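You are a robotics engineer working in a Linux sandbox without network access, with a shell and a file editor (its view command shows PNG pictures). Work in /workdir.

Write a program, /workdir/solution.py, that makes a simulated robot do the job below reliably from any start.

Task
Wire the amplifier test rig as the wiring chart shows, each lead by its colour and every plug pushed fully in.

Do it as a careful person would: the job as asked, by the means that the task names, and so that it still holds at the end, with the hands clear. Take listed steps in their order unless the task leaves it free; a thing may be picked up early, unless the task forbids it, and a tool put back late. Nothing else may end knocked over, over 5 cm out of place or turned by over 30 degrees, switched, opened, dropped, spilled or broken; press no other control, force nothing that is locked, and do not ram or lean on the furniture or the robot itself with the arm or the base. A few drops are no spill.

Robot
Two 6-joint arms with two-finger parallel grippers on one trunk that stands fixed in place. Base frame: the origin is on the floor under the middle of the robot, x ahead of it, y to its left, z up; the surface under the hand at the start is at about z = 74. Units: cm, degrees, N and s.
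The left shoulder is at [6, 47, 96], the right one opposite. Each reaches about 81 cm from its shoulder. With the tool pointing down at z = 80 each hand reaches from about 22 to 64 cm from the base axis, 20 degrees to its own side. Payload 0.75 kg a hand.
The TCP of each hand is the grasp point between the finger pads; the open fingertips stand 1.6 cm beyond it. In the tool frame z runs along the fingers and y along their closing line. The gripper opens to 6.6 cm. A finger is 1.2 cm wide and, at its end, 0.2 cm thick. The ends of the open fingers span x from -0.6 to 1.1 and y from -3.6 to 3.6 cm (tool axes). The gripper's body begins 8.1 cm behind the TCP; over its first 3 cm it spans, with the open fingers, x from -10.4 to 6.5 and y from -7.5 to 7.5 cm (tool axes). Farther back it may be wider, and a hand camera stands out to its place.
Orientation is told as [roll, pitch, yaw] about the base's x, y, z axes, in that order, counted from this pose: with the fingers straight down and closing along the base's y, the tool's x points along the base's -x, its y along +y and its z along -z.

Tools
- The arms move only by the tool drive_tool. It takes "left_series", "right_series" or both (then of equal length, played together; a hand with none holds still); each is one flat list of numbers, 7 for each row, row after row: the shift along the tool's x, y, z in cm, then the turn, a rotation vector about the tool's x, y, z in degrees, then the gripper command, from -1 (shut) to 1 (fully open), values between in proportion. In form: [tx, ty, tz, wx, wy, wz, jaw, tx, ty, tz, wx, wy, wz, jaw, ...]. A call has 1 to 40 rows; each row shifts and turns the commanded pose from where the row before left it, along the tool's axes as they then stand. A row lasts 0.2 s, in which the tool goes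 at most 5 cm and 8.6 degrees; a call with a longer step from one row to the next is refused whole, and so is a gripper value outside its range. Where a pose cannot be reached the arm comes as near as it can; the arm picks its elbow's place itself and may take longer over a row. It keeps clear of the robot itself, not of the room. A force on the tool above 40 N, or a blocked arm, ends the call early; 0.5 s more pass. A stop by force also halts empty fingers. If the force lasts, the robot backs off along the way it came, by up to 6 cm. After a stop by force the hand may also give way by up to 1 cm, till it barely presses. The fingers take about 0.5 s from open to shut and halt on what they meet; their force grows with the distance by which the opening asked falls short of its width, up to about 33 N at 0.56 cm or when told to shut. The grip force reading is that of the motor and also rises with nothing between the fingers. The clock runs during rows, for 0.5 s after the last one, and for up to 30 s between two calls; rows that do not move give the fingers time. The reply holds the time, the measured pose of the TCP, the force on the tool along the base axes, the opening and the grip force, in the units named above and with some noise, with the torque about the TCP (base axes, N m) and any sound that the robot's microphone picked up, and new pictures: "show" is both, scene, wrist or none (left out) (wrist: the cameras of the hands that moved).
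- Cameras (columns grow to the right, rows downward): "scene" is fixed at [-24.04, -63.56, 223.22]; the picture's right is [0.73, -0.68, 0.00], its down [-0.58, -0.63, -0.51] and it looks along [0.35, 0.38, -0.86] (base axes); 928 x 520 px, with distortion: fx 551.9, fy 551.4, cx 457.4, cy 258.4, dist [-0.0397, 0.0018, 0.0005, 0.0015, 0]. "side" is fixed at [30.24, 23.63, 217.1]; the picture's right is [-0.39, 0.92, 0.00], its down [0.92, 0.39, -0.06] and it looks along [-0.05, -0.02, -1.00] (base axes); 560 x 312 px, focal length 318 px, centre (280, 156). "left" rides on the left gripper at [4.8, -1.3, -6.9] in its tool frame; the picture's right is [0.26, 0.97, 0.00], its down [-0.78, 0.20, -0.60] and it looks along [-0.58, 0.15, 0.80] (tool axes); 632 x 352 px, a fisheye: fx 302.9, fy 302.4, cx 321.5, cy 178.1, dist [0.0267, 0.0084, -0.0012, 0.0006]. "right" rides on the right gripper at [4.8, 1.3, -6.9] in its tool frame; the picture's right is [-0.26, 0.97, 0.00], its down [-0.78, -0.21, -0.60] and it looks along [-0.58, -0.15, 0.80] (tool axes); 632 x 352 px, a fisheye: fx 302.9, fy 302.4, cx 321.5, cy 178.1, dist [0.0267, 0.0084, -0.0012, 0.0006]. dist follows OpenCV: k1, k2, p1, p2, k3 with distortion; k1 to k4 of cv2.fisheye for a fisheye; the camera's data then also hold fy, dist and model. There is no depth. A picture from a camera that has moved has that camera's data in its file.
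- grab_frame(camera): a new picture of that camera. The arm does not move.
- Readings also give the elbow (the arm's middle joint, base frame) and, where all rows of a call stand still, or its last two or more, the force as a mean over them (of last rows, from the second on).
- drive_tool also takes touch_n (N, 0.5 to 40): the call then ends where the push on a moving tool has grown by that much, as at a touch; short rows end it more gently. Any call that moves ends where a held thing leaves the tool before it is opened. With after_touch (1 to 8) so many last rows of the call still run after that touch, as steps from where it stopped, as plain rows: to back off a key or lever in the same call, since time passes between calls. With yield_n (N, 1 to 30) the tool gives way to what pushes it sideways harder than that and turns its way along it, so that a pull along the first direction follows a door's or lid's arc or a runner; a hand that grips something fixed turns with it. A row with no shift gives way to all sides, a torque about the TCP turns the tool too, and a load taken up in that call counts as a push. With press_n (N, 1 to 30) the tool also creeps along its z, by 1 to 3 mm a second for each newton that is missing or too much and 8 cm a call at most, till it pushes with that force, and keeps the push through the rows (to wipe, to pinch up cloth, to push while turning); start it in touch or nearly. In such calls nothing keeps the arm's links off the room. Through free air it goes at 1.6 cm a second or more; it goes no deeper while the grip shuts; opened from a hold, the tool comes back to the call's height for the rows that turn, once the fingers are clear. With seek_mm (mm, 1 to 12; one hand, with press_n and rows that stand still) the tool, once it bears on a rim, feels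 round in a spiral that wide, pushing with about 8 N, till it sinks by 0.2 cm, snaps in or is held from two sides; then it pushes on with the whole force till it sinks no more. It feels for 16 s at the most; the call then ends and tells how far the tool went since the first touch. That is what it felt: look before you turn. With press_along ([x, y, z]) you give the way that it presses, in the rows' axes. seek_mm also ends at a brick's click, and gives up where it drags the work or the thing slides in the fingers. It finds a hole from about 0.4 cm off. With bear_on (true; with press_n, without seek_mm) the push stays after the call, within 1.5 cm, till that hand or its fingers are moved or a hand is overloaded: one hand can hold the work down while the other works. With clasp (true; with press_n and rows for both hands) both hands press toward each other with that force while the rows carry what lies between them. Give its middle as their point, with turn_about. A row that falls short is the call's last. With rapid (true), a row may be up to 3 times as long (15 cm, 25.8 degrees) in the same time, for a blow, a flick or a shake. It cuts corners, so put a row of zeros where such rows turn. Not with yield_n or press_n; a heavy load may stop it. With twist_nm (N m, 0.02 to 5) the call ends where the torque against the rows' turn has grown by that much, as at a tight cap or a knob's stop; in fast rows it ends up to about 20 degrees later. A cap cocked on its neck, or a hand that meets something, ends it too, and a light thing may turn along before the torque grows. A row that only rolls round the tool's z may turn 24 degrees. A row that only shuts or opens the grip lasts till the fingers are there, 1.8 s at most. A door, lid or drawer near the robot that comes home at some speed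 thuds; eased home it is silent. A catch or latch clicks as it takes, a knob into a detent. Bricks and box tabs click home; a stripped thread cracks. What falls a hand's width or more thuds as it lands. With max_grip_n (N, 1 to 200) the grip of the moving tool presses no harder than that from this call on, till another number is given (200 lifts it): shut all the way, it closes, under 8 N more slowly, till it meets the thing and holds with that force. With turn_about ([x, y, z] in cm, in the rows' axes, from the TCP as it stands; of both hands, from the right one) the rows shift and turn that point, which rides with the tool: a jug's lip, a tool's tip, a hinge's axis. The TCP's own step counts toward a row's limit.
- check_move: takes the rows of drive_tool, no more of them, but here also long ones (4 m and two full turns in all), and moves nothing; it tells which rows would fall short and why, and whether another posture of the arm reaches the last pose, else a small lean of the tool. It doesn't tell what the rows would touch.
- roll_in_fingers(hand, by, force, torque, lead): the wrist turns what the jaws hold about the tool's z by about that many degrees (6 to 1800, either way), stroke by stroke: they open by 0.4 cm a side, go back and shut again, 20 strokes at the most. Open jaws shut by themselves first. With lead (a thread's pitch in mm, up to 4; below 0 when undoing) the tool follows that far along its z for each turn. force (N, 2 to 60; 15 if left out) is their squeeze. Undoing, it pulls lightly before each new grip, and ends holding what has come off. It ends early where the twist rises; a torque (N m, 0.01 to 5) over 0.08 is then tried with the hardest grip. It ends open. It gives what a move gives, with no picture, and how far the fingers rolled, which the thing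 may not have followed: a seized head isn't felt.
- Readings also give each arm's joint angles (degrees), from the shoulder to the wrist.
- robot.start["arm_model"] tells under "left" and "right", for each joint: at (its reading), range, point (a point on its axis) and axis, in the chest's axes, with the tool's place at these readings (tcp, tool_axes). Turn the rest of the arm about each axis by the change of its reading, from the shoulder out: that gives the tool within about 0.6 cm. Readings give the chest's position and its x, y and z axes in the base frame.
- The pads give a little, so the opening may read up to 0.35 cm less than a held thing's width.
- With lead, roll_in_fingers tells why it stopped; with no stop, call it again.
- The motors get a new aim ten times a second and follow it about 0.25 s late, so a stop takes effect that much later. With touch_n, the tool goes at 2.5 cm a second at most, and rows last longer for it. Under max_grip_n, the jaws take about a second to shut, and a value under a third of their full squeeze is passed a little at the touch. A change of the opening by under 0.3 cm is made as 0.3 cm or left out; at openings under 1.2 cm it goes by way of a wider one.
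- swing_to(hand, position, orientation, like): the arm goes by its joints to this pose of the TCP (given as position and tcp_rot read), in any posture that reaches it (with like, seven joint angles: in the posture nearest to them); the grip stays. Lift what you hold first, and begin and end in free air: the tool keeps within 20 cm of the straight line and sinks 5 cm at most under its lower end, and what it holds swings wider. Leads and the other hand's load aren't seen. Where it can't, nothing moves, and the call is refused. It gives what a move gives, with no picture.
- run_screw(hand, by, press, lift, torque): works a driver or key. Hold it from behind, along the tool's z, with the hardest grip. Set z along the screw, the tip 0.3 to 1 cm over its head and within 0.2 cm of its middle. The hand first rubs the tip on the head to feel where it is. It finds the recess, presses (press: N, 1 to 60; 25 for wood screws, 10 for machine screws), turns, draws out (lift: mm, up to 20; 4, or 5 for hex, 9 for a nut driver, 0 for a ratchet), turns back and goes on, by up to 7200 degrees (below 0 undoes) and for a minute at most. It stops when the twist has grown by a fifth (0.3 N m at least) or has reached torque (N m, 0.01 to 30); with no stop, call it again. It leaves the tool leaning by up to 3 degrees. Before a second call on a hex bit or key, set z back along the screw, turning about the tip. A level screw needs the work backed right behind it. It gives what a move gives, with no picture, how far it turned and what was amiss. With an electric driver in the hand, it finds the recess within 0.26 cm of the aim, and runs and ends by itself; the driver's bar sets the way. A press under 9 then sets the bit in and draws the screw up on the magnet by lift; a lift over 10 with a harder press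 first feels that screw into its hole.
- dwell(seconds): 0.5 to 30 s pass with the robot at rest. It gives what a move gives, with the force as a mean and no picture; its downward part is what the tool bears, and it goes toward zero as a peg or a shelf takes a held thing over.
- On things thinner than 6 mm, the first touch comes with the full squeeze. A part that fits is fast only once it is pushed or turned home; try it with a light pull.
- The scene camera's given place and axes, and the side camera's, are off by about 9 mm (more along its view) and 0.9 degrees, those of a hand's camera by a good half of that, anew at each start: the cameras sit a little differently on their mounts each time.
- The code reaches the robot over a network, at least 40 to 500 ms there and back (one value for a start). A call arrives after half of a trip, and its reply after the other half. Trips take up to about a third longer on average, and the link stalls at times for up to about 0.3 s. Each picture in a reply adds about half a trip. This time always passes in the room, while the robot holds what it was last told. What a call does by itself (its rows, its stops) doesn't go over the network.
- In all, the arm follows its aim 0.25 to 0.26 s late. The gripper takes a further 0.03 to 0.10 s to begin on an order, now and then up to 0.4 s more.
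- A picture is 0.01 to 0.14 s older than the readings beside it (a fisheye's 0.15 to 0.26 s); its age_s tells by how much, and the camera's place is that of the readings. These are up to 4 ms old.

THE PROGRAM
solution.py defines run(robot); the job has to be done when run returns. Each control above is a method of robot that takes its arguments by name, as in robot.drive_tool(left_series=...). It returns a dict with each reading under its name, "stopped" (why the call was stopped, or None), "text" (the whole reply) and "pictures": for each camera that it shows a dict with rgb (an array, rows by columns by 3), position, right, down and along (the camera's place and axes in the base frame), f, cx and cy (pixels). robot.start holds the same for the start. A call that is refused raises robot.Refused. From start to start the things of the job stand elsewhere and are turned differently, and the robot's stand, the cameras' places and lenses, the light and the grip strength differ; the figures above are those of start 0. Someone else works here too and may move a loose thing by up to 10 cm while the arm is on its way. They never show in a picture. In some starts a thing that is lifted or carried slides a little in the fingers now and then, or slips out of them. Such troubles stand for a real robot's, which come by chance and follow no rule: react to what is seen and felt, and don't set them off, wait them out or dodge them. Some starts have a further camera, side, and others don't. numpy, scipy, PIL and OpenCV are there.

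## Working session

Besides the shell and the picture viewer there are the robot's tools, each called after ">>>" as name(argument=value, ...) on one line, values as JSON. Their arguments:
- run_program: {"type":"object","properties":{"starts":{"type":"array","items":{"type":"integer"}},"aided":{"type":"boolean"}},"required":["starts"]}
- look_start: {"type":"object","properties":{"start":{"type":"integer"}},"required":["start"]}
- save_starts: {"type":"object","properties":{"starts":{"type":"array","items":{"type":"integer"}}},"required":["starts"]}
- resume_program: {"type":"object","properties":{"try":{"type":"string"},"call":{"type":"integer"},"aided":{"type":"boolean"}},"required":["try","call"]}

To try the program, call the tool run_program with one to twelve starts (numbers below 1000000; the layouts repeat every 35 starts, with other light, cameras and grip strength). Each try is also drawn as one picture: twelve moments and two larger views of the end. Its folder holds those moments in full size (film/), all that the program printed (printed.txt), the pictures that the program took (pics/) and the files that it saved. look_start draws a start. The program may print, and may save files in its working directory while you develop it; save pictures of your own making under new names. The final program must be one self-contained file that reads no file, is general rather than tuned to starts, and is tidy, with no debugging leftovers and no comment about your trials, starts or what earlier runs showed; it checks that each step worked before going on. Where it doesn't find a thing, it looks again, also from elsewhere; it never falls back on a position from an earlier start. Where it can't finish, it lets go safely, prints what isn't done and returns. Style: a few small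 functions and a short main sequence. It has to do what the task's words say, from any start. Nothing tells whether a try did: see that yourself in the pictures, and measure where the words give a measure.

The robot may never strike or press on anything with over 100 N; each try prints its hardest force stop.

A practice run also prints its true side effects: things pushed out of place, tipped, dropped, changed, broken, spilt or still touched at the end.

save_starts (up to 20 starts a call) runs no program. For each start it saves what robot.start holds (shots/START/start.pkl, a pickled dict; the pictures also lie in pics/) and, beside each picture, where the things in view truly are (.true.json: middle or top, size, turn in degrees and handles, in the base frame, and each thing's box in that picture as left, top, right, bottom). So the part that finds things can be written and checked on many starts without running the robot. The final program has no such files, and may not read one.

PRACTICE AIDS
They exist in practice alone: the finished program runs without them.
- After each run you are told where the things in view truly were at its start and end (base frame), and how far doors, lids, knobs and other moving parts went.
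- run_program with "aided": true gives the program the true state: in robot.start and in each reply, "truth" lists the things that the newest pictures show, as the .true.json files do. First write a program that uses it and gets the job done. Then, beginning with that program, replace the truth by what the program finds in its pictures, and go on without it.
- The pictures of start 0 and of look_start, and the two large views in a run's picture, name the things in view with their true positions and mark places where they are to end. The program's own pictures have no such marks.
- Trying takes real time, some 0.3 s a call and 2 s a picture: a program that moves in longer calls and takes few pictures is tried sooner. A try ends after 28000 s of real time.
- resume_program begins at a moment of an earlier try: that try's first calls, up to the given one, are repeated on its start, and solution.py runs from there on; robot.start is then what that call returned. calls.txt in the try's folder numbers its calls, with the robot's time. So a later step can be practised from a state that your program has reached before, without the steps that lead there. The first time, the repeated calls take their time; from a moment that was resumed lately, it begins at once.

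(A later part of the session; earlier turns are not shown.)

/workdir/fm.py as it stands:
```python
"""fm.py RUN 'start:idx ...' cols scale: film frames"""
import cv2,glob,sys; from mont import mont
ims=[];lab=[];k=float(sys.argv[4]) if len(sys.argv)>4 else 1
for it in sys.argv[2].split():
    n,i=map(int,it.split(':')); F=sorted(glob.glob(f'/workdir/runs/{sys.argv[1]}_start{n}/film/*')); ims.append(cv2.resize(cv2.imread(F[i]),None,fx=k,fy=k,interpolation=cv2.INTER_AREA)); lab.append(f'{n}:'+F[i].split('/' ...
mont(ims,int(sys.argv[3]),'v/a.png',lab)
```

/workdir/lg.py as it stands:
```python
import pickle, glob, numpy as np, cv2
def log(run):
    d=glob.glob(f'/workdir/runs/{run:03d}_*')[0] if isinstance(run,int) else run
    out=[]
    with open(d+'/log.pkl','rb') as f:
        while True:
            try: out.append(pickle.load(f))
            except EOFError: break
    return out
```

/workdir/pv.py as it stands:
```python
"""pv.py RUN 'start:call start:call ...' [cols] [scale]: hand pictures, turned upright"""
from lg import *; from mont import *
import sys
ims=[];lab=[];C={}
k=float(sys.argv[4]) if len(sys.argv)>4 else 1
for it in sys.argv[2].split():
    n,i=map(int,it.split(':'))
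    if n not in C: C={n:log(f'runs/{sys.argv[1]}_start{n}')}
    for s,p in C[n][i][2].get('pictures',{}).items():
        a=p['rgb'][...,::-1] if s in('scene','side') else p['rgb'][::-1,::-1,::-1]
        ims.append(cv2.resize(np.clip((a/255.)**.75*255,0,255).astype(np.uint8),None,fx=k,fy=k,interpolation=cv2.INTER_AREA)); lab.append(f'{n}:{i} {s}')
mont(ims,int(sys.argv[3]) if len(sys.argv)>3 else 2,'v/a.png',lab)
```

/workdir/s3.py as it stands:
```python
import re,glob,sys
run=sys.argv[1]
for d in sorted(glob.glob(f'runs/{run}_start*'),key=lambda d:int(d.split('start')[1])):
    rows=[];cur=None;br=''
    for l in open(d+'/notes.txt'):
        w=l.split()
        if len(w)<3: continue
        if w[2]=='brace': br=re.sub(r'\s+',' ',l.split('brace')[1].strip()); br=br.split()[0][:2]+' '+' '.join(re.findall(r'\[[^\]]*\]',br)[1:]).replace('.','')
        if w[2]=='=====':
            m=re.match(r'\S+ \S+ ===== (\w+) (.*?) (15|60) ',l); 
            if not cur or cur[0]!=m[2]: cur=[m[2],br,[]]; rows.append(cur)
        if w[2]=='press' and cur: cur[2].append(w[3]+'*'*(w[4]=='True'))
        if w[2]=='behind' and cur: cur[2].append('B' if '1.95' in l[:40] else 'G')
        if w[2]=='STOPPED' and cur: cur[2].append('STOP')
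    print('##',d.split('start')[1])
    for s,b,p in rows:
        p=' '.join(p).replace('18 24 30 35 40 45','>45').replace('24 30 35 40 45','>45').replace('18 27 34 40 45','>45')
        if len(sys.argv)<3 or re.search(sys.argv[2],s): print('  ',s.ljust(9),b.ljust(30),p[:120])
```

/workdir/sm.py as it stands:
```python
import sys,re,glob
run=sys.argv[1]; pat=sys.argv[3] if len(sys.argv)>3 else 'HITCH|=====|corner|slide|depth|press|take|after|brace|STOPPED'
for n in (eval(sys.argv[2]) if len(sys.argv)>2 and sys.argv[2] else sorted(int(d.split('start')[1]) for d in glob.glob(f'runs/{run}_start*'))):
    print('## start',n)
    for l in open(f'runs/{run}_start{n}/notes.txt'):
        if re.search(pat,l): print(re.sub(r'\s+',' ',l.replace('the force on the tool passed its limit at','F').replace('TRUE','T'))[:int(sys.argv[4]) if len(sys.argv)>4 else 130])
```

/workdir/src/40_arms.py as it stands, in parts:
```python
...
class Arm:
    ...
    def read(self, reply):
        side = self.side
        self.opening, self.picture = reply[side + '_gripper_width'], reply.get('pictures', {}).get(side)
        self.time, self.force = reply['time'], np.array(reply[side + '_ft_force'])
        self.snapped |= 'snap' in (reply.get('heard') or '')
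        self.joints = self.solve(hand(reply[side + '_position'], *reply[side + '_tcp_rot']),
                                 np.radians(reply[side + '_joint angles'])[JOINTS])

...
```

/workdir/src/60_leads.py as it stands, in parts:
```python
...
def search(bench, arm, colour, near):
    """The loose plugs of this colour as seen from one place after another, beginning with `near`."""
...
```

```bash
cd /workdir && python sm.py 048 "[99]" "" 200 | awk '$1>=383 && $1<=452' | grep -v "bear\|rigfit" | head -110
```

```text
383 t661 move r [ 29.2 -55.9 96.1 -0.3 15.2 0.2] err [-0.78 -0.05 0.1 -0.34 0.17 0.26] w 6.59 F [-9. 3. -4.] lag [ 0. -0.5 1. 0. -0.2 -0. ] v 4 
383 t661 cand blue [ 37.9 -57.21] 118.73 score 1.01 0.99 1.00 0.16 [0.52 0.5 0.56 0.21 0.24 0.7 ] 
383 t661 cand blue [ 34.63 -59.05] 119.57 score 1.01 0.99 0.96 0.14 [0.6 0.52 0.53 0.09 0.15 0.62] 
383 t661 next blue [None, None] 
383 t661 slide miss [-0.77 -2.73] 2.06 
384 t662 move r [ 29.8 -55.7 95.7 0.5 15.7 0.4] err [-0.24 0.14 -0.25 0.52 0.69 0.24] w 6.59 F [-11. 3. -2.] lag [-0.3 -0.5 1.1 -0.3 -0.1 -0.1] v 4 
385 t665 move l [ 48.7 9.4 86.6 -32.8 -12.1 6.9] err [-0.4 0.12 -0.41 0.62 0.48 -0.36] w 0.00 F [ 1. -2. -7.] lag [-0.1 2.2 1.2 0.1 -0.1 -0.2] v 2.50 
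386 t666 move l [ 47.3 3.2 86.4 -33.1 -13.9 7.3] err [-0.25 0.37 -0.56 0.99 0.4 -0.26] w 0.00 F [-11. 11. 2.] lag [-0.3 -0.1 1.2 -0.1 0.6 -0.2] v 4 
387 t667 move l [ 48.8 -0.9 82.4 -33.3 -13.9 7.6] err [-0.22 0.4 -0.57 0.85 0.45 0.03] w 0.00 F [-14. 13. 3.] lag [-0.3 -0.1 1.4 -0. -0.2 -0. ] v 2 
388 t669 move l [ 48.8 -1.9 80.2 -33.9 -13.7 7.9] err [ 0. 0.39 -0.34 0.24 0.57 0.18] w 0.00 F [-10. 12. 6.] lag [-0.6 -0.1 1.1 0. 0.4 -0.4] v 1 
390 t672 brace 23.50 [ 0.24 0.48 -0.74] [ 23. -13. 13.] [67. 20. 27.] 14.00 
391 t674 move r [ 29.9 -55.9 95.9 0.4 15.3 -0.5] err [-0.1 -0.09 -0.11 0.43 0.27 -0.63] w 6.59 F [ 1. 0. -5.] lag [-0.1 1. 0.8 -0.1 -0.2 -0.3] v 4 
391 t674 cand blue [ 37.96 -57.22] 118.69 score 0.99 0.98 0.97 0.15 [0.55 0.54 0.56 0.03 0.13 0.73] 
391 t674 cand blue [ 34.66 -59.05] 119.03 score 0.97 0.97 0.81 0.14 [0.73 0.55 0.53 0.19 0.09 0.63] 
391 t674 ===== blue speaker + 15 [ 34.66 -59.05 74.55] 119.03 
393 t680 move r [ 35. -59.7 86.1 -0.5 -20.4 118.7] err [-0.02 -0.03 -0.39 0.56 -0.19 -0.49] w 4.21 F [-10. 7. 1.] lag [-0.2 -0. 0.8 0.2 -0.3 -0.1] v 4 
394 t681 move r [ 34.8 -59.7 80.1 0.4 -20.3 119.7] err [-0.23 -0. -0.33 0.04 0.46 0.8 ] w 4.21 F [ 3. -3. 4.] lag [-0.3 -0. -0.2 -0.1 0.2 -0.1] v 4 
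394 t681 cand blue [ 37.86 -57.25] 118.61 score 0.92 0.97 0.71 0.26 [0.51 0.33 0.27 0.08 0.54 0.43] 
394 t681 cand blue [ 34.61 -59.08] 119.40 score 0.97 0.98 0.90 0.13 [0.71 0.37 0.54 0.28 0.33 0.29] 
394 t681 cand blue [ 34.61 -59.09] 119.37 score 0.97 0.99 0.89 0.14 [0.7 0.36 0.56 0.28 0.33 0.3 ] 
394 t681 close blue (0, -20, 0) [ 34.61 -59.08 74.55] 119.40 moved [-0.05 -0.04 0. 0. 0. 0.37] 
395 t682 move r [ 34. -58.2 77.7 0.3 -20.2 118.9] err [-0.1 0.03 -0.27 0.06 0.33 -0.36] w 2.40 F [ 3. -4. 5.] lag [-0.3 -0.1 -0.2 -0.5 0.1 -0.1] v 2 
396 t684 move r [ 34.1 -58.2 76.8 0. -20. 119.5] err [-0.02 -0.02 -0.26 -0.05 -0. 0.12] w 2.40 F [-6. 4. 6.] lag [-0.4 -0.1 0.6 -0.3 -0.1 0.1] v 0.50 
397 t685 move r [ 34.2 -58.3 76.4 0.1 -20.1 119.5] err [ 0.03 -0.05 -0.11 0.01 0.12 0.17] w 2.40 F [-9. 4. 5.] lag [-0.5 0.2 0.4 -0.2 0.4 -0. ] v 0.50 
398 t686 move r [ 34.4 -58.4 75.7 -0.2 -19.5 119.6] err [ 0.23 -0.14 -0.09 -0.37 -0.38 0.14] w 1.70 F [-2. -0. 6.] lag [-0.4 0.1 0.1 -0.3 0. -0. ] v 0.50 P 
399 t688 take 1.03 table 73.91 held-plug [ 0.13 0.08 -0.09 0. 0. 0.11] 
400 t689 move r [ 34.1 -58.3 78.2 0.3 -20.1 119.9] err [-0.28 0.06 -0.48 0.26 0.77 0.5 ] w 1.03 F [ 4. -2. -8.] lag [-0.4 2. 0.1 0.2 -0.3 -0.5] v 1.50 
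400 t689 lifted 1.03 
401 t690 move r [ 33.7 -58.3 83.7 0.9 -20.4 120.2] err [-0.4 0.04 -0.54 0.03 0.6 0.45] w 1.03 F [-2. 2. -8.] lag [-0.3 1.6 1.2 0.1 -0.9 -0.6] v 3 
402 t694 move r [ 27.5 -55.8 115.8 0.3 0.4 73.3] err [-0.17 -0.14 -0.25 -0.27 0.37 -0.13] w 1.03 F [-0. -2. -9.] lag [-0.4 0.6 1.3 0.1 -0.5 -0.4] v 3 
403 t695 move r [ 29.7 -54.1 115.6 1.3 -0.2 73.5] err [-0.03 0.09 -0.38 0.5 1.16 0.11] w 1.03 F [ -8. 1. -10.] lag [-0.2 -0.3 1.1 -0.3 -0. -0.3] v 3 
404 t698 move r [ 31.9 -32.4 85.2 0.3 -4.4 73.4] err [-0.41 -0.11 -0.33 -0.44 0.46 0.02] w 1.03 F [ 3. -0. 6.] lag [ 0. -0.4 0.3 -0.8 0.1 0.1] v 3 
405 t702 move r [ 28.7 -25.9 83.7 -1.4 -19. -0.6] err [-0.58 -0.65 -0.73 -1.11 0.54 0.57] w 1.03 F [-6. -9. 1.] lag [-0. -0.2 1.1 -0.3 -0.2 0.2] v 3 
405 t702 present [ 0.12 -0.04 0.07] lean 19.50 19.48 
406 t703 move r [ 29.6 -25.5 80.9 -0.9 -19.3 -0.5] err [-0.12 -0.26 -0.29 -0.62 0.29 -0.08] w 1.03 F [-6. -6. 5.] lag [ 0.2 -0.1 0.8 0.3 0.4 -0.1] v 2 
407 t705 move r [ 30.5 -25.6 80. -0.9 -19.1 -0.6] err [-0.18 -0.39 -0.42 -0.61 0.47 -0.14] w 1.03 F [-7. -6. 4.] lag [ 0.1 -0. 1. 0.3 0.2 -0.2] v 0.40 
408 t706 move r [ 31.5 -25.2 79.9 -0.4 -20.1 -0.2] err [ 0.01 0.05 -0.01 -0.16 -0.51 0.44] w 1.03 F [-7. -7. 5.] lag [ 0.3 0. 1.1 -1.2 0.1 1.5] v 0.40 
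409 t708 move r [ 32.1 -25.2 79.6 -0.4 -19.5 -0.6] err [ 0.01 0.02 0.01 -0.18 0.01 0.03] w 1.03 F [-8. -7. 3.] lag [ 0.3 0. 1.2 -1.1 -0.1 1.3] v 0.40 
409 t708 lined [ 0.01 0.02 0.01 -0.18 0.01 0.03] 
409 t708 before speaker + 0 0 [-4.89 0.01 0.01] 
410 t709 move r [ 32.8 -25.3 79.4 -0.4 -19.3 -0.4] err [-0.1 -0.04 -0.12 -0.11 0.24 0.26] w 1.03 F [-10. -6. 3.] lag [ 0.4 0.2 1.3 -0.8 -0.2 0.9] v 0.40 P 
411 t711 move r [ 33.4 -25.3 79.5 -0.4 -19.2 -0.5] err [-0.15 -0.03 -0.09 -0.14 0.35 0.14] w 1.03 F [-14. -8. 4.] lag [ 0.6 0.2 1.4 -0.3 0.1 0.7] v 0.40 P 
412 t712 press 18 False [ 0.09 0.01 -0. ] F [-9. 4. 0.] [18. -9. 12.] [12.14 -3.58 5.51] 
413 t713 depth -3.47 -3.36 False 131.49 [36.54 2.14] -0.76 
414 t715 press 24 False [ 0.1 -0. -0.01] F [-15. 3. 1.] [18. -9. 11.] [12.18 -3.56 5.51] 
415 t716 press 30 False [ 0.18 0.03 -0.01] F [-21. 1. 2.] [ 19. -10. 11.] [12.19 -3.54 5.49] 
416 t717 press 35 False [ 0.21 0.02 -0.01] F [-27. -2. 1.] [ 19. -10. 11.] [12.2 -3.57 5.47] 
417 t718 TEXT heard: snap 
417 t718 press 40 True [ 0.5 -0.01 0.03] F [-22. -2. -2.] [18. -9. 12.] [12.2 -3.57 5.46] 
420 t723 move r [ 32.3 -25.7 82.3 -0.4 -19.4 0.7] err [-0.49 -0.36 -0.54 -0.7 0.83 0.53] w 1.92 F [ 8. 7. -7.] lag [-0.2 1.5 0.5 -0.9 -0.6 0.7] v 1.50 
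421 t725 move r [ 33.8 -28.6 85.6 14.7 -4.4 -2. ] err [-0.31 -0.26 -0.35 -0.31 0.47 0.02] w 6.59 F [-1. 0. -8.] lag [ 0.1 1.3 1.2 -0.5 -0.5 0.1] v 4 
421 t725 after speaker + [36.5 2.15 74. ] -0.77 
421 t725 slide miss [-2.08 -3.01] 2.15 
422 t727 move l [ 48.3 -1.5 86.5 -32.5 -13.4 8. ] err [-0.41 0.05 -0.51 0.85 -0.01 -0.19] w 0.00 F [-2. 1. -8.] lag [ 0.2 2.5 1.4 -0.5 -0.6 0.3] v 2.50 
423 t731 move l [33.8 45.3 93.7 0.4 6. -0.1] err [-0.2 0.33 -0.32 0.4 0.97 -0.12] w 0.00 F [ 8. -1. -2.] lag [-0.1 1.5 -0.1 0.1 0. -0. ] v 4 
423 t731 move r [ 33.7 -45.4 93.7 -0.4 5.4 0.3] err [-0.29 -0.37 -0.32 -0.44 0.43 0.32] w 6.59 F [-2. 1. -8.] lag [-0.1 1. 1.3 -0. -0.5 -0.2] v 4 
424 t733 move l [ 33.9 36.4 88. 0.1 -20.4 -1. ] err [ 0.03 0.23 0.39 0.05 -0.38 -0.19] w 0.00 F [ 4. -2. 4.] lag [-0.7 0.1 -0.2 0.7 0.7 -1.2] v 4 
424 t733 move r [ 32.9 -31.9 88.1 0.6 -29.1 -1. ] err [-0.06 -0.12 0.55 0.48 -1.09 0.06] w 0.00 F [2. 1. 6.] lag [-0.1 -0.4 0.3 -0.4 0.3 0.5] v 4 
425 t734 move l [ 33.6 36.5 84. 0.4 -19.4 -1.4] err [-0.29 0.27 -0.22 0.35 0.63 -0.47] w 0.00 F [ 2. -1. 6.] lag [-0.6 -0.5 0.1 1.2 0.4 -1.8] v 4 
425 t734 move r [ 32.7 -32.2 83.9 -0.7 -27.8 -0.3] err [-0.23 -0.38 -0.32 -0.66 0.25 0.11] w 0.00 F [2. 2. 5.] lag [ 0.1 -0.3 0.3 -0.5 0.3 0.4] v 4 
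426 t735 move l [ 33.6 36.5 81.4 0.6 -19.6 -1.1] err [-0.27 0.32 -0.23 0.57 0.38 -0.18] w 0.00 F [ 2. -1. 5.] lag [-0.4 -0.4 0.2 -0.3 0.3 -0. ] v 4 
426 t735 move r [ 32.6 -32.1 81.2 -0.4 -27.8 -0. ] err [-0.37 -0.3 -0.4 -0.34 0.21 0.55] w 0.00 F [2. 1. 2.] lag [-0.3 -0.2 0.6 -2.2 -0.2 1.9] v 4 
427 t737 move l [ 34.6 36.4 81.4 0.1 -19.6 -0.6] err [-0.15 0.23 -0.24 0.07 0.43 0.24] w 0.00 F [-10. 3. 2.] lag [-0.1 -0.3 0.8 -0.2 0.3 -0.1] v 0.50 
427 t737 move r [ 33.5 -32.4 81.2 -0.7 -27.7 -0.6] err [-0.31 -0.54 -0.4 -0.64 0.32 -0.21] w 0.00 F [-8. -4. 4.] lag [ 0. -0.2 1.4 -2.3 -0.1 2. ] v 0.50 
429 t740 move l [ 36.4 36. 81.8 -0.6 -20.5 -0.6] err [ 0.3 -0.15 0.24 -0.54 -0.52 0. ] w 0.00 F [-14. 3. 4.] lag [-0. 0.1 1.1 0.7 0.3 -0.7] v 0.30 P 
429 t740 move r [ 35.1 -31.6 81.8 0.2 -27.9 -0.8] err [-0.01 0.24 0.16 0.15 0.1 -0. ] w 0.00 F [-18. -5. 3.] lag [ 0.7 0.1 1.6 -0.3 0.1 0.6] v 0.30 P 
431 t744 move l [ 38.5 36. 82. -0.9 -21. 0.2] err [ 0.38 -0.19 0.36 -0.86 -0.99 -0.09] w 0.00 F [-13. 3. 2.] lag [-0.1 -0.1 1.3 0.5 -0.2 -0.6] v 0.30 P 
431 t744 move r [ 38.2 -31.6 81.8 0.5 -27.8 -0.3] err [ 0.03 0.2 0.2 0.45 0.2 -0.09] w 0.00 F [-20. -4. 2.] lag [ 0.4 0. 1.6 0.4 -0.1 -0.1] v 0.30 P 
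431 t744 shoved [-13. 3. 2.] [-20. -4. 2.] 
432 t746 move l [ 36. 36.6 81.2 0.8 -19.3 -0.9] err [-0.31 0.48 -0.43 0.78 0.66 -0.36] w 0.00 F [10. -4. -6.] lag [-0.7 1.5 0.2 -0.2 -0.2 -0.5] v 1.50 
432 t746 move r [ 35.7 -32.1 81.3 -0.2 -27.7 0.2] err [-0.26 -0.3 -0.3 -0.22 0.28 0.37] w 0.00 F [10. 5. -6.] lag [-0.5 1.2 0.4 -1. -0.6 0.7] v 1.50 
433 t747 move l [ 36.4 36.1 87.3 0. -19.1 -0.5] err [-0.23 -0.02 -0.26 0.01 0.95 -0.18] w 0.00 F [-0. 0. -9.] lag [-0.3 1.5 0.6 0.5 0.1 -0.8] v 4 
433 t747 move r [ 35.9 -32.2 87.3 -0.2 -27.6 -0.3] err [-0.33 -0.37 -0.27 -0.14 0.42 -0.1 ] w 0.00 F [-1. 0. -9.] lag [-0. 1. 1.4 -0.4 -0.6 0.1] v 4 
434 t749 move l [36.2 26.3 91.6 -0. 0.7 -0.6] err [-0.15 0.13 -0.4 -0.01 0.71 -0.27] w 6.59 F [-9. 7. -2.] lag [-0.5 -0.1 1. -0. -0.5 -0.4] v 4 
434 t749 slide miss [0.36 0.19] 2.47 
435 t751 move r [ 28. -45.2 96. 0.5 14.9 0.1] err [-0.38 0.01 -0.01 0.48 -0.13 -0. ] w 0.00 F [-4. 1. -7.] lag [-0. -0.1 1.4 -0.1 -0.4 -0.1] v 4 
436 t754 move l [ 49.5 10.4 86.4 -33.9 -13.3 9.5] err [-0.16 0.28 -0.55 0.16 0.96 0.26] w 0.00 F [-11. 9. 4.] lag [-0.5 0.1 1. 0. 0.6 0.1] v 4 
437 t755 move l [ 51. 6.5 82.3 -33.4 -13.8 8.6] err [-0.16 0.29 -0.7 0.69 0.53 -0.51] w 0.00 F [-11. 10. 3.] lag [-0.4 0.4 0.8 0.6 0.7 -1. ] v 2 
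438 t756 move l [ 50.9 5.5 80. -33.9 -13.4 9.8] err [-0.09 0.28 -0.5 0.15 0.84 0.57] w 0.00 F [-10. 8. 6.] lag [-0.4 0.2 0.9 -0.3 0.4 -0.2] v 1 
440 t760 brace 8.15 [ 0.18 0.23 -0.55] [ 22. -11. 14.] [80. 33. 24.] 14.00 
441 t761 move r [ 28.2 -45.2 95.8 0.3 15.4 -0.5] err [-0.21 -0.01 -0.17 0.28 0.43 -0.56] w 6.59 F [-6. -1. 1.] lag [-0.2 -0.6 1. -0.1 -0.3 -0.2] v 4 
442 t763 move r [ 25.7 -46.2 95.8 -0.7 15.1 -0.2] err [-0.34 -0.4 -0.17 -0.68 0.08 0. ] w 6.59 F [10. 1. 1.] lag [-0.1 0.5 0.3 -0.2 -0.2 0.2] v 4 
443 t765 move r [ 36.7 -45.9 95.6 0.3 15.7 0.1] err [-0.33 -0.11 -0.38 0.24 0.75 0.05] w 6.59 F [-11. 1. -4.] lag [-0. -0.4 1.3 -0.3 -0.4 -0.1] v 4 
444 t768 move r [ 25.7 -29. 95.7 -0.3 15.6 0.1] err [-0.33 -0.16 -0.31 -0.31 0.57 0.16] w 6.59 F [10. 6. 1.] lag [-0.2 0.9 0.4 -0.4 0.2 -0.4] v 4 
445 t771 move r [ 25.1 -61.9 96. 0. 15.5 0.2] err [-0.93 -0.05 -0.03 0.02 0.54 0.17] w 6.59 F [-8. 6. -2.] lag [-0.6 -0.2 1. 0. -0.2 -0.6] v 4 
446 t774 move r [ 36.7 -28.9 95.5 -0.3 15.7 -0.1] err [-0.25 -0.09 -0.53 -0.26 0.74 -0.02] w 6.59 F [-11. -6. -3.] lag [-0.3 -0.2 1.3 -0.4 -0.6 -0.3] v 4 
447 t777 move r [ 36.3 -62. 96.2 -0.4 15.4 0. ] err [-0.74 -0.18 0.23 -0.37 0.42 0.11] w 6.59 F [-11. 5. -4.] lag [-0.2 0. 0.9 -0.1 -0.3 -0.1] v 4 
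448 t781 move r [ 25.8 -11.9 95.4 -0.3 15.2 -0.2] err [-0.23 -0.1 -0.6 -0.32 0.19 -0.1 ] w 6.59 F [ -8. -11. -4.] lag [-0.1 -0.3 1.6 -0.5 -0.5 -0.2] v 4 
449 t783 move r [ 36.8 -12.3 95.5 -0.9 15.3 0.1] err [-0.16 -0.45 -0.53 -0.84 0.31 0.29] w 6.59 F [-13. -12. -4.] lag [ 0.2 -0.5 1.9 0. -0.6 -0.1] v 4 
449 t783 HITCH no loose blue plug was found @ connect>fetch 
450 t785 move l [ 50.4 5.5 86.5 -33.6 -13.1 9.4] err [-0.47 0.06 -0.52 0.73 0.41 -0.5 ] w 0.00 F [ 0. -1. -6.] lag [ 0. 2.4 1.2 0.2 -0.2 -0.3] v 2.50 
451 t787 move r [ 36.1 -21.9 91.6 -0.9 0.3 0.2] err [-0.11 -0.37 -0.38 -0.86 0.3 0.39] w 6.59 F [10. 9. -1.] lag [ 0.2 1.7 0.2 -0. 0.4 0.1] v 4 
451 t787 slide miss [-0.9 0.14] 2.43 
452 t790 move r [ 28.1 -45.2 95.8 0.7 15.6 0. ] err [-0.26 0.04 -0.25 0.66 0.57 -0.16] w 6.59 F [13. 2. -1.] lag [-0.1 0.8 0.2 0.1 -0.4 -0.2] v 4 
```

```bash
cd /workdir && python pv.py 048 "99:391 99:405 99:421 99:441 99:444 99:448" 2 && ls runs/048_start99/film
```

```text
00_0s.png
01_46s.png
02_90s.png
03_131s.png
04_186s.png
05_293s.png
06_409s.png
07_627s.png
08_735s.png
09_860s.png
10_1063s.png
11_1191s.png
```

View /workdir/v/a.png

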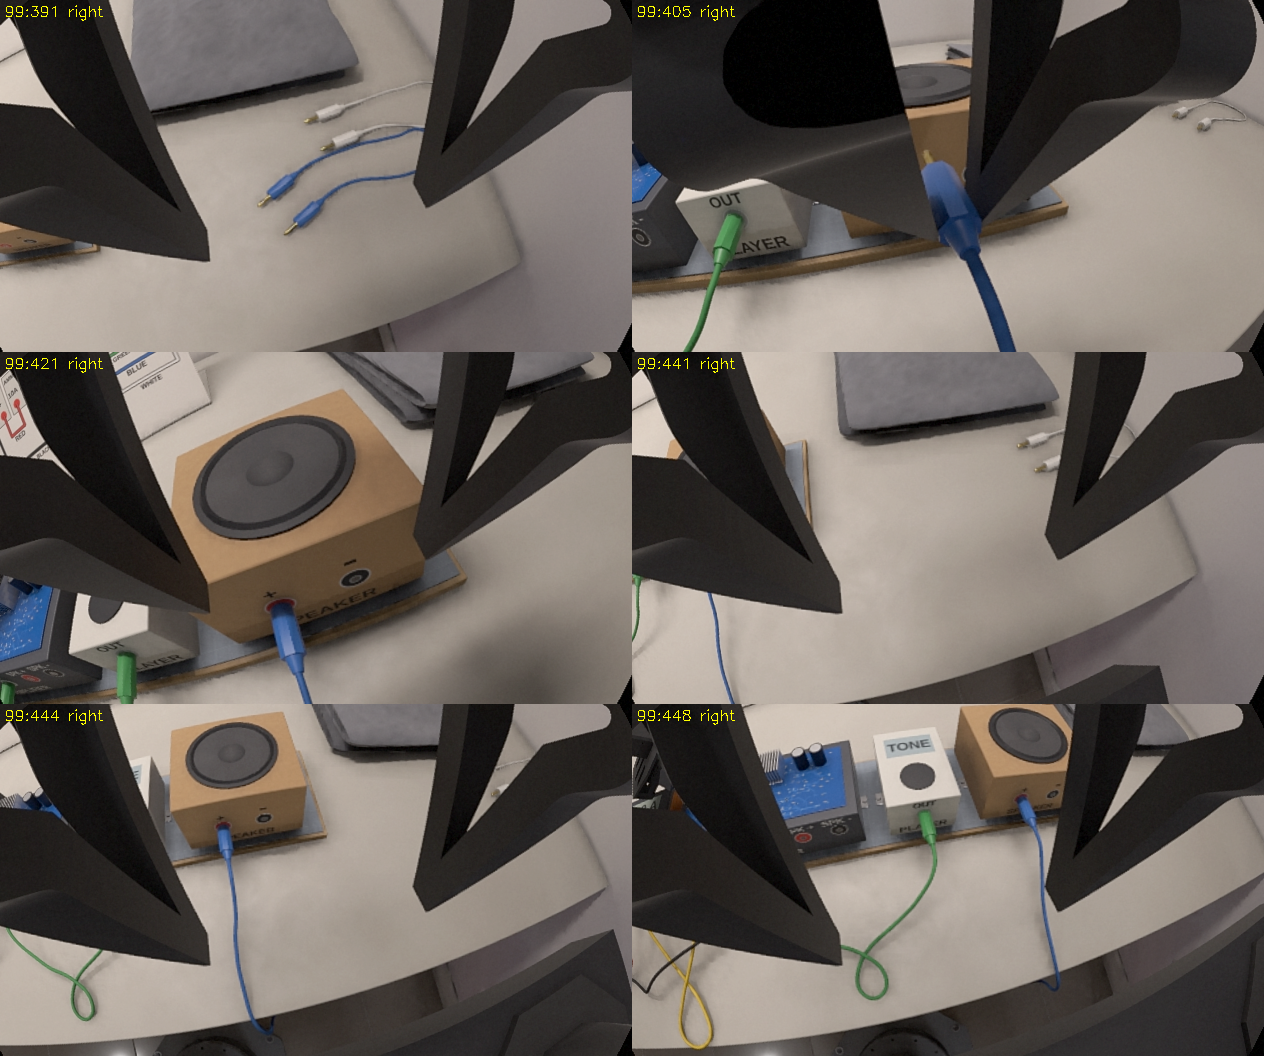

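```bash
cd /workdir && python fm.py 048 "99:7 99:8 99:9 99:11" 2 0.9
```

```text
(no output)
```

View /workdir/v/a.png

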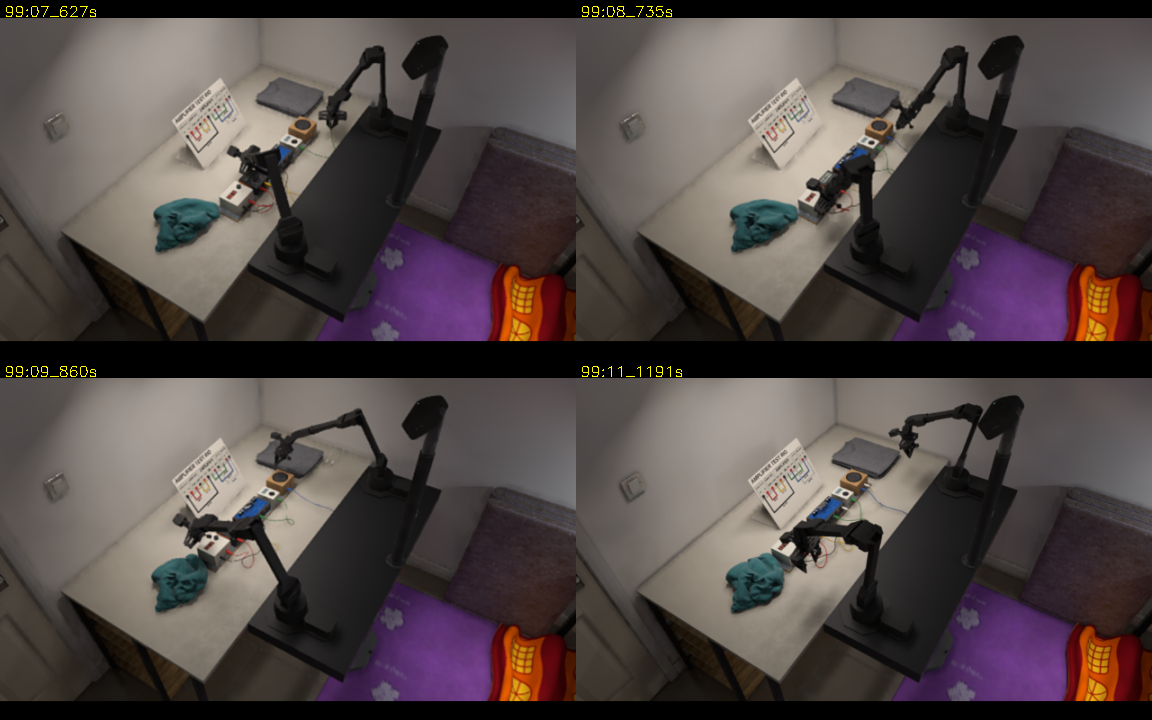

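```bash
cd /workdir && cat sm.py && cat > g1.py <<'EOF'
import glob,re,numpy as np,collections
rows=collections.defaultdict(list)
for run in ('045','046','048'):
  for d in sorted(glob.glob(f'runs/{run}_start*')):
    L=open(d+'/notes.txt').read().splitlines()
    x0=None;seen={};miss=None
    for l in L:
        nums=lambda s:[float(v) for v in re.findall(r'-?\d+\.?\d*',s)]
        if ' calib ' in l: x0,y0=nums(l.split('calib')[1])[:2]
        if 'slide miss' in l: miss=nums(l.split('miss')[1])[:2]
        m=re.search(r'===== (\w+) (.*?) (\d+) \[(.*?)\] (\S+)',l)
        if m:
            c,s=m.group(1),m.group(2)
            if c not in seen: seen[c]=[s,miss]
            elif s!=seen[c][0] and len(seen[c])==2:
                p=nums(m.group(4)); seen[c].append(1)
                side=c in('green','blue','white')
                rows[(round(x0/5)*5,c)].append((round(p[0]-(x0-32.5),1),round(seen[c][1][side],1),round(float(m.group(5))),d.split('start')[1]))
for k in sorted(rows): print(k,sorted(rows[k])[:7],len(rows[k]))
EOF
python g1.py
```

```text
import sys,re,glob
run=sys.argv[1]; pat=sys.argv[3] if len(sys.argv)>3 else 'HITCH|=====|corner|slide|depth|press|take|after|brace|STOPPED'
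for n in (eval(sys.argv[2]) if len(sys.argv)>2 and sys.argv[2] else sorted(int(d.split('start')[1]) for d in glob.glob(f'runs/{run}_start*'))):
    print('## start',n)
    for l in open(f'runs/{run}_start{n}/notes.txt'):
        if re.search(pat,l): print(re.sub(r'\s+',' ',l.replace('the force on the tool passed its limit at','F').replace('TRUE','T'))[:int(sys.argv[4]) if len(sys.argv)>4 else 130])
(40, 'black') [(22.5, 0.1, 64, '104')] 1
(40, 'blue') [(19.4, -1.3, -71, '104')] 1
(40, 'green') [(20.3, -0.9, -108, '104')] 1
(40, 'red') [(22.4, 0.0, 62, '104')] 1
(40, 'white') [(22.6, -1.4, -63, '104')] 1
(40, 'yellow') [(19.0, 0.2, 99, '104')] 1
(45, 'black') [(15.0, 0.8, 85, '11'), (15.8, 0.9, 88, '25'), (16.8, -0.5, 66, '9'), (17.4, 0.6, 62, '8'), (17.7, -0.2, 67, '59'), (17.7, 0.2, 63, '30'), (18.1, 0.1, 69, '76')] 12
(45, 'blue') [(12.9, -2.3, -59, '59'), (14.3, -1.5, -68, '50'), (14.6, -1.5, -65, '8'), (14.7, -1.7, -67, '26'), (15.0, -1.6, -67, '82'), (15.5, -1.6, -68, '25'), (15.8, -1.5, -68, '11')] 12
(45, 'green') [(11.1, -1.4, -133, '98'), (11.4, -2.1, -107, '82'), (11.4, -1.1, -38, '50'), (11.6, -2.4, -92, '9'), (11.6, -1.7, -105, '59'), (11.8, -1.1, -112, '11'), (11.9, -1.0, -82, '8')] 12
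(45, 'red') [(13.8, 0.2, 59, '98'), (14.3, 0.1, 84, '9'), (14.5, 0.7, 90, '57'), (15.1, -0.0, 71, '8'), (16.5, 0.2, 68, '76'), (16.7, 0.1, 65, '30'), (16.8, 0.1, 68, '26')] 12
(45, 'white') [(15.0, -2.1, -64, '82'), (16.2, -1.9, -63, '26'), (16.2, -1.0, -66, '30'), (16.3, -1.6, -68, '11'), (16.5, -1.8, -65, '25'), (17.4, -1.6, -61, '50'), (17.9, -1.6, -53, '8')] 12
(45, 'yellow') [(10.2, 0.2, 137, '30'), (12.1, 0.0, 114, '50'), (13.0, 0.1, 87, '8'), (13.2, 0.2, 90, '76'), (13.7, 0.1, 86, '59'), (13.8, 0.0, 85, '11'), (14.3, 0.3, 88, '9')] 12
(50, 'black') [(8.0, -0.2, 91, '33'), (11.0, -0.5, 71, '83'), (12.0, -1.8, 64, '19'), (12.1, -1.0, 61, '55'), (12.3, -0.1, 69, '53'), (12.4, 0.3, 69, '56'), (12.6, -0.1, 70, '101')] 22
(50, 'blue') [(8.2, -1.5, -84, '101'), (8.3, -2.5, -73, '102'), (9.4, -1.1, -55, '53'), (9.5, -2.8, -66, '0'), (9.8, -1.8, -70, '86'), (10.4, -2.5, -62, '75'), (10.4, -1.1, -60, '19')] 20
(50, 'green') [(6.4, -2.5, -41, '0'), (8.0, -0.7, -19, '19'), (8.1, -1.2, -53, '83'), (10.4, -1.8, -66, '33'), (10.6, -1.5, -68, '86'), (11.1, -1.2, -58, '101'), (11.2, -2.4, -60, '99')] 22
(50, 'red') [(9.9, 0.8, 73, '40'), (10.3, 0.4, 79, '99'), (11.5, 0.9, 88, '0'), (12.3, -0.1, 67, '83'), (12.4, -0.0, 65, '102'), (12.5, -0.5, 65, '19'), (12.6, 0.2, 60, '86')] 21
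(50, 'white') [(9.7, 1.0, -83, '99'), (10.8, -2.4, -66, '38'), (11.3, -1.9, -69, '39'), (11.9, -2.5, -70, '102'), (12.1, -2.6, -60, '75'), (12.1, -2.0, -65, '93'), (12.2, -1.2, -66, '17')] 21
(50, 'yellow') [(9.3, 0.2, 44, '17'), (11.8, 0.7, 67, '0'), (12.1, -0.0, 66, '86'), (12.3, 0.1, 65, '102'), (13.1, -0.2, 65, '19'), (13.1, 0.1, 69, '1'), (13.1, 0.4, 64, '99')] 23
```

```bash
cd /workdir && cat build.py dev.py st.py exp.py; grep -c "slide miss \[-1[01]" runs/04[5-8]_start*/notes.txt | grep -v ":[01]$"
```

```text
"""build.py [final | FOLDER CALL]"""
import sys,glob,re,os
src=''.join(open(f).read() for f in sorted(glob.glob('/workdir/src/*.py')))
if sys.argv[1:]==['final']:
    src=''.join(l for l in src.splitlines(True) if not l.lstrip().startswith('note('))
else:
    rp=('/workdir/runs/'+sys.argv[1],int(sys.argv[2])) if len(sys.argv)>2 else (None,0)
    if os.environ.get('EXP'): src+='\n\n'+open('/workdir/exp.py').read()
    src+=open('/workdir/dev.py').read()+f'REPLAY = {rp}\nLIMIT = {os.environ.get("LIMIT","(9999, 40)")}\n'
open('/workdir/solution.py','w').write(src); compile(src,'solution.py','exec'); print(len(src.splitlines()),'lines')


# ======================= development harness
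import pickle, os, traceback, time as _time
DEG = np.array([1, 1, 1, 57.3, 57.3, 57.3])
np.set_printoptions(precision=2, suppress=True, linewidth=250)
HITCHES = [0]
def _hitch(self, text):
    Exception.__init__(self, text); HITCHES[0] += REC.n >= len(REC.old)
    note('HITCH', text, '@', '>'.join(f.name for f in traceback.extract_stack()[-6:-1] if f.name not in ('run', '<module>')))
Hitch.__init__ = _hitch
class Rec:
    def __init__(s, robot, replay=None, upto=0, out='.'):
        s.r = robot; s.t0 = _time.time(); s.n = 0; s.old = []; s.f = open(out + '/log.pkl', 'wb'); s.notes = open(out + '/notes.txt', 'w'); s.times = open(out + '/times.txt', 'w'); s.Refused = getattr(robot, 'Refused', ValueError)
        if replay:
            with open(replay + '/log.pkl', 'rb') as f:
                try:
                    while len(s.old) <= upto: s.old.append(pickle.load(f))
                except EOFError: pass
        s.start = s.last = s.old[0][2] if s.old else robot.start; s.truth = []; s.dump('start', {}, s.start)
    def dump(s, name, kw, res): pickle.dump((name, kw, res), s.f); s.f.flush()
    def __getattr__(s, name):
        def call(**kw):
            s.n += 1
            if s.n < len(s.old):
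                res = s.old[s.n][2]; s.old[s.n - 1] = None
                o = s.old[s.n][1]
                if any(k not in o or np.shape(o[k]) != np.shape(kw[k]) or (np.ndim(kw[k]) and np.abs(np.subtract(o[k], kw[k])).max() > .05) for k in kw): note('REPLAY DIFFERS')
            elif s.r is None or s.last.get('time', 0) > LIMIT[0] or HITCHES[0] > LIMIT[1] or _time.time() - s.t0 > 8400: raise SystemExit
            else:
                t0 = _time.time(); res = getattr(s.r, name)(**kw)
                print(s.n, round(_time.time() - t0, 1), round(res.get('time', s.last.get('time', 0)) - s.last.get('time', 0), 1), len(res.get('pictures', {})), file=s.times, flush=True)
            s.dump(name, kw, res); s.last = res if 'left_position' in res else s.last
            if res.get('pictures'): s.truth = res.get('truth', [])
            if res.get('stopped'): note('STOPPED', res['stopped'][:150])
            ex = [l for l in res.get('text', '').split('\n') if l and not l.startswith(('left_', 'right_', 'chest', 'time', 'stopped', 'left joints', 'right joints', 'every row', 'stops so far', 'left hand would', 'right hand would'))]
            if ex: note('TEXT', ' | '.join(ex)[:200])
            return res
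        return call
def note(*a):
    f = lambda v: f'{v:.2f}' if isinstance(v, (float, np.floating)) else str(v)
    print(REC.n, f"t{REC.last.get('time', 0):.0f}", *map(f, a), file=REC.notes, flush=True)
def truth(T):
    c = placed(T, (1.75, 0, 0)); ts = [t for t in REC.last.get('truth', []) if 'plug' in t['name']]
    if not ts: return ''
    t = min(ts, key=lambda t: norm(t['centre'] - c))
    return f"TRUE d{placed(inv(T), t['centre']) - (1.75, 0, 0)} yaw{wrapped(t['yaw'] + 90 - heading(T)):.0f} tilt{t['tilt']}"
def things(what=''):
    r = REC.grab_frame(camera='scene'); T = r.get('truth', [])
    return 'THINGS ' + ' '.join(f"{t['name'].split()[0][0]}{tuple(np.round(t['centre']).astype(int).tolist())}".replace(' ', '') for t in T if what in t['name'])
def layout():
    P = [pickle.load(open(f'/workdir/shots/{n}/start.pkl', 'rb'))['left_position'] for n in range(35)] if os.path.exists('/workdir/shots') else None
    return int(np.argmin(norm(np.subtract(P, REC.start['left_position']), axis=1)))
def force(arm): return np.array(REC.last.get(arm.side + '_mean force', REC.last[arm.side + '_ft_force']))
_run = run
def run(robot, out='.'):
    global REC
    REC = Rec(robot, *REPLAY, out=out); t0 = _time.time()
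    try: _run(REC)
    except SystemExit: pass
    except Exception: print(traceback.format_exc()[-900:])
    print('calls', REC.n, 'sim', REC.last.get('time'), 'real', round(_time.time() - t0))
"""st.py FOLDER CALL: replay that run's own solution.py offline and pickle the bench at the first press_home/any hook after CALL"""
import sys,os,pickle
os.makedirs('/tmp/rp',exist_ok=True)
exec(open(f'/workdir/runs/{sys.argv[1]}/solution.py').read())
N=int(sys.argv[2]); REPLAY=('/workdir/runs/'+sys.argv[1],N+1)
_B=Bench.__init__
def _init(self,robot):
    global BENCH; BENCH=self; _B(self,robot)
Bench.__init__=_init
_d=drive
def drive(*a,**k):
    if REC.n>=N:
        S={'rig':BENCH.rig,'home':BENCH.home,'plugged':BENCH.plugged,'arms':[{k:v for k,v in vars(a).items() if k not in('robot','other')} for a in BENCH.arms],'n':REC.n}
        pickle.dump(S,open(f'/workdir/states/{sys.argv[1]}_{N}.pkl','wb')); print('saved',REC.n); raise SystemExit
    return _d(*a,**k)
run(None,'/tmp/rp')
_carry = carry
def carry(bench, arm, socket, first):
    _carry(bench, arm, socket, first)
    if first:
        arm.look(); note('carried', things('plug')); raise SystemExit
_shed = shed_loops
def shed_loops(arm):
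    arm.look(); _shed(arm); arm.look(); note('shed')
def brace(*a, **k): pass
runs/048_start99/notes.txt:2
```

```bash
cd /workdir && python sm.py 048 "" "HITCH|STOPPED|adrift" 170; python s3.py 048 | tail -40
```

```text
## start 75
247 t437 STOPPED stopped in row 4 (left hand): F 40 N (the readings are from after the stop); the commanded pose is now the mea 
247 t437 adrift left 0 [-1.9 3.7 1.5] 
247 t437 adrift right 14.00 [-3.6 -1.6 0.5] 
247 t437 HITCH the arm was stopped @ connect>plug_in>press>bear>drive 
260 t458 adrift right 14.00 [13.4 3. 3.4] 
## start 76
137 t254 STOPPED stopped in row 6 (right hand): F 40 N (the readings are from after the stop); the commanded pose is now the me 
137 t254 adrift left 0 [-3.5 4. -0.4] 
137 t254 adrift right 22.00 [6.7 5.5 0.7] 
137 t254 HITCH the arm was stopped @ plug_in>let_go>ease>bear>drive 
## start 82
292 t473 STOPPED stopped in row 1 (right hand): F 40 N (the readings are from after the stop); the commanded pose is now the me 
292 t473 adrift right 0 [ 0. 1. -0.8] 
292 t473 adrift left 18.00 [-0.7 0.7 -0.3] 
292 t473 HITCH the arm was stopped @ connect>fetch>take>set_jaws>drive 
509 t817 STOPPED stopped in row 3 (right hand): F 40 N (the readings are from after the stop); the commanded pose is now the me 
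509 t817 adrift left 0 [ 3.8 -1.2 -1.1] 
509 t817 adrift right 0 [4.4 2.3 2.3] 
509 t817 HITCH the arm was stopped @ slide_rig>shove>move>drive 
## start 83
290 t512 STOPPED stopped in row 1 (right hand): F 48 N (the readings are from after the stop); the commanded pose is now the me 
290 t512 adrift right 0 [ 8.5 6.2 -2.1] 
290 t512 adrift left 14.00 [-5. 3.6 -0.3] 
290 t512 HITCH the arm was stopped @ connect>fetch>take>set_jaws>drive 
## start 86
58 t130 STOPPED stopped in row 4 (right hand): F 40 N (the readings are from after the stop); the commanded pose is now the me 
58 t130 adrift right 14.00 [0.7 0.7 0.4] 
58 t130 adrift left 0 [2.7 0.1 2. ] 
58 t130 HITCH the arm was stopped @ connect>brace>bear>drive 
413 t780 STOPPED stopped in row 5 (left hand): F 40 N (the readings are from after the stop); the commanded pose is now the mea 
413 t780 adrift left 14.00 [-2. 3.9 0.4] 
413 t780 adrift right 0 [-1.2 1.1 0. ] 
413 t780 HITCH the arm was stopped @ plug_in>press_from_behind>brace>bear>drive 
432 t813 STOPPED stopped in row 1 (right hand): F 42 N (the readings are from after the stop); the commanded pose is now the me 
432 t813 adrift right 0 [-1.6 3.7 10.3] 
432 t813 adrift left 13.00 [ 2.5 -2.4 0.9] 
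432 t813 HITCH the arm was stopped @ connect>fetch>take>set_jaws>drive 
## start 93
60 t120 HITCH a place is out of reach @ connect>fetch>look_closely>choose_grip>first_lean 
278 t472 STOPPED stopped in row 3 (right hand): F 40 N (the readings are from after the stop); the commanded pose is now the me 
278 t472 adrift right 0 [3.7 4.9 2.2] 
278 t472 adrift left 14.00 [ 7.7 -7.2 0. ] 
278 t472 HITCH the arm was stopped @ connect>plug_in>press>bear>drive 
412 t691 STOPPED stopped in row 4 (left hand): F 40 N (the readings are from after the stop); the commanded pose is now the mea 
412 t691 adrift left 0 [ 2.1 -2.1 -1.2] 
412 t691 adrift right 0 [-0.9 1.5 -2.1] 
412 t691 HITCH the arm was stopped @ brace>hook_over>go>move>drive 
421 t705 STOPPED stopped in row 2 (left hand): F 40 N (the readings are from after the stop); the commanded pose is now the mea 
421 t705 adrift left 0 [ 2.2 -2.6 2.9] 
421 t705 adrift right 0 [0.6 0.1 0. ] 
421 t705 HITCH the arm was stopped @ connect>brace>bear>drive 
424 t708 adrift left 5.00 [ 13.7 -12.2 1.6] 
## start 97
## start 98
149 t258 STOPPED stopped in row 4 (right hand): F 40 N (the readings are from after the stop); the commanded pose is now the me 
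149 t258 adrift right 14.00 [-0.1 -0.7 -0.8] 
149 t258 adrift left 0 [-0.9 -0.6 -1.7] 
149 t258 HITCH the arm was stopped @ connect>brace>bear>drive 
416 t695 HITCH the plug has turned in the fingers @ connect>plug_in>set_in>present 
523 t878 STOPPED stopped in row 5 (left hand): F 40 N (the readings are from after the stop); the commanded pose is now the mea 
523 t878 adrift left 18.00 [-3.4 1.9 1.3] 
523 t878 adrift right 0 [-1.4 1.7 -2.2] 
523 t878 HITCH the arm was stopped @ connect>brace>bear>drive 
## start 99
449 t783 HITCH no loose blue plug was found @ connect>fetch 
466 t821 HITCH no loose blue plug was found @ connect>fetch 
511 t910 HITCH no loose blue plug was found @ connect>fetch 
528 t948 HITCH no loose blue plug was found @ connect>fetch 
545 t986 HITCH no loose blue plug was found @ connect>fetch 
## start 101
88 t198 HITCH a place is out of reach @ connect>fetch>look_closely>choose_grip>first_lean 
426 t865 STOPPED stopped in row 1 (right hand): F 40 N (the readings are from after the stop); the commanded pose is now the me 
426 t865 adrift right 0 [-4.2 1.2 -2.7] 
426 t865 adrift left 18.00 [ 2.1 -2.3 1.3] 
426 t865 HITCH the arm was stopped @ connect>fetch>take>set_jaws>drive 
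## start 102
450 t881 STOPPED stopped in row 1 (right hand): F 41 N (the readings are from after the stop); the commanded pose is now the me 
450 t881 adrift right 0 [-0.2 1.4 4.8] 
450 t881 adrift left 14.00 [ 1.5 -0.9 0.4] 
450 t881 HITCH the arm was stopped @ connect>fetch>take>set_jaws>drive 
## start 104
236 t408 STOPPED stopped in row 5 (left hand): F 40 N (the readings are from after the stop); the commanded pose is now the mea 
236 t408 adrift left 0 [ 1.6 -2.1 0.7] 
236 t408 adrift right 0 [-1.2 1.4 -2. ] 
236 t408 HITCH the arm was stopped @ connect>brace>bear>drive 
239 t411 adrift left 5.00 [ 4.1 -2.9 0.2] 
   SPK -     9. [ 26 -12 15] [75 28 24]     18 24 30*
## 101
   COM       10 [15 4 17] [64 19 29]        18 27 >45 42 42 42 42 B 18 27*
   DC +      9. [14 3 15] [81 32 23]        18 24*
   10A       14 [13 2 17] [66 19 28]        18 24 30 35*
   supply +  23 [28 14 22] [66 19 28]       18 24 30 35*
   supply -  25 [17 3 22] [67 20 28]        18 24 30*
   DC -      8. [17 4 14] [88 39 21]        18 24*
   OUT       17 [17 -7 16] [63 23 29]       18 27 18 27 18 24 30 35 40*
   IN        8. [21 -7 16] [80 36 23]       18 24 30*
   speaker + 27 [17 -3 22] [66 23 28]       18 24 30 35 40*
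   SPK +     8. [16 -4 21] [66 23 28]       STOP 18 18 24 30 35*
   speaker - 31 [11 2 20] [66 20 28]        18 24 30 35*
   SPK -     9. [14 -0 20] [66 19 29]       18 24 30 35 40*
## 102
   10A       25 [21 12 16] [67 21 29]       18 24 30 35*
   supply +  34 [22 11 22] [68 22 29]       18 18 27 24 30 35 40*
   COM       21 [15 2 21] [68 22 29]        >45*
   DC +      11 [14 2 21] [68 22 29]        18 27 >45 42 42 42*
   supply -  36 [23 8 24] [68 22 29]        18 24 30 35 40*
   DC -      8. [20 5 24] [68 23 28]        18 24 30 35*
   OUT       8. [ 22 -15 10] [63 20 31]     18 24*
   IN        8. [12 -5 16] [95 50 26]       18 24 30 35*
   speaker + 19 [ 24 -18 13] [67 21 30]     >45 42 42 42 42*
   SPK +     8. [18 -7 15] [93 44 23]       18 24 30*
   speaker - 20 [ 21 -11 16] [64 16 30]     18 24 30*
   SPK -     9. [21 -7 16] [91 40 22]       STOP 18 24 30*
## 104
   COM       14 [13 3 18] [66 19 28]        >45*
   DC +      9. [12 2 18] [66 20 29]        >45*
   10A       18 [11 -0 18] [66 19 29]       18 24 30 35*
   supply +  28 [16 2 26] [66 20 29]        18 24 30 35 40*
   supply -  32 [16 0 28] [66 20 29]        18 24 30 35*
   DC -      8. [10 1 16] [78 29 24]        >45* STOP
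   OUT       13 [ 9 -6 1] [68 17 27]        18 24 30*
   IN        8. [10 1 14] [92 42 20]        18 24 30 35 40*
   speaker + 23 [17 -5 22] [67 18 27]       >45*
   SPK +     8. [ 6 2 15] [86 32 21]        18 24*
   speaker - 25 [18 -7 22] [64 14 28]       18 24 30 35*
   SPK -     9. [14 -5 15] [77 27 24]       18 24*
```

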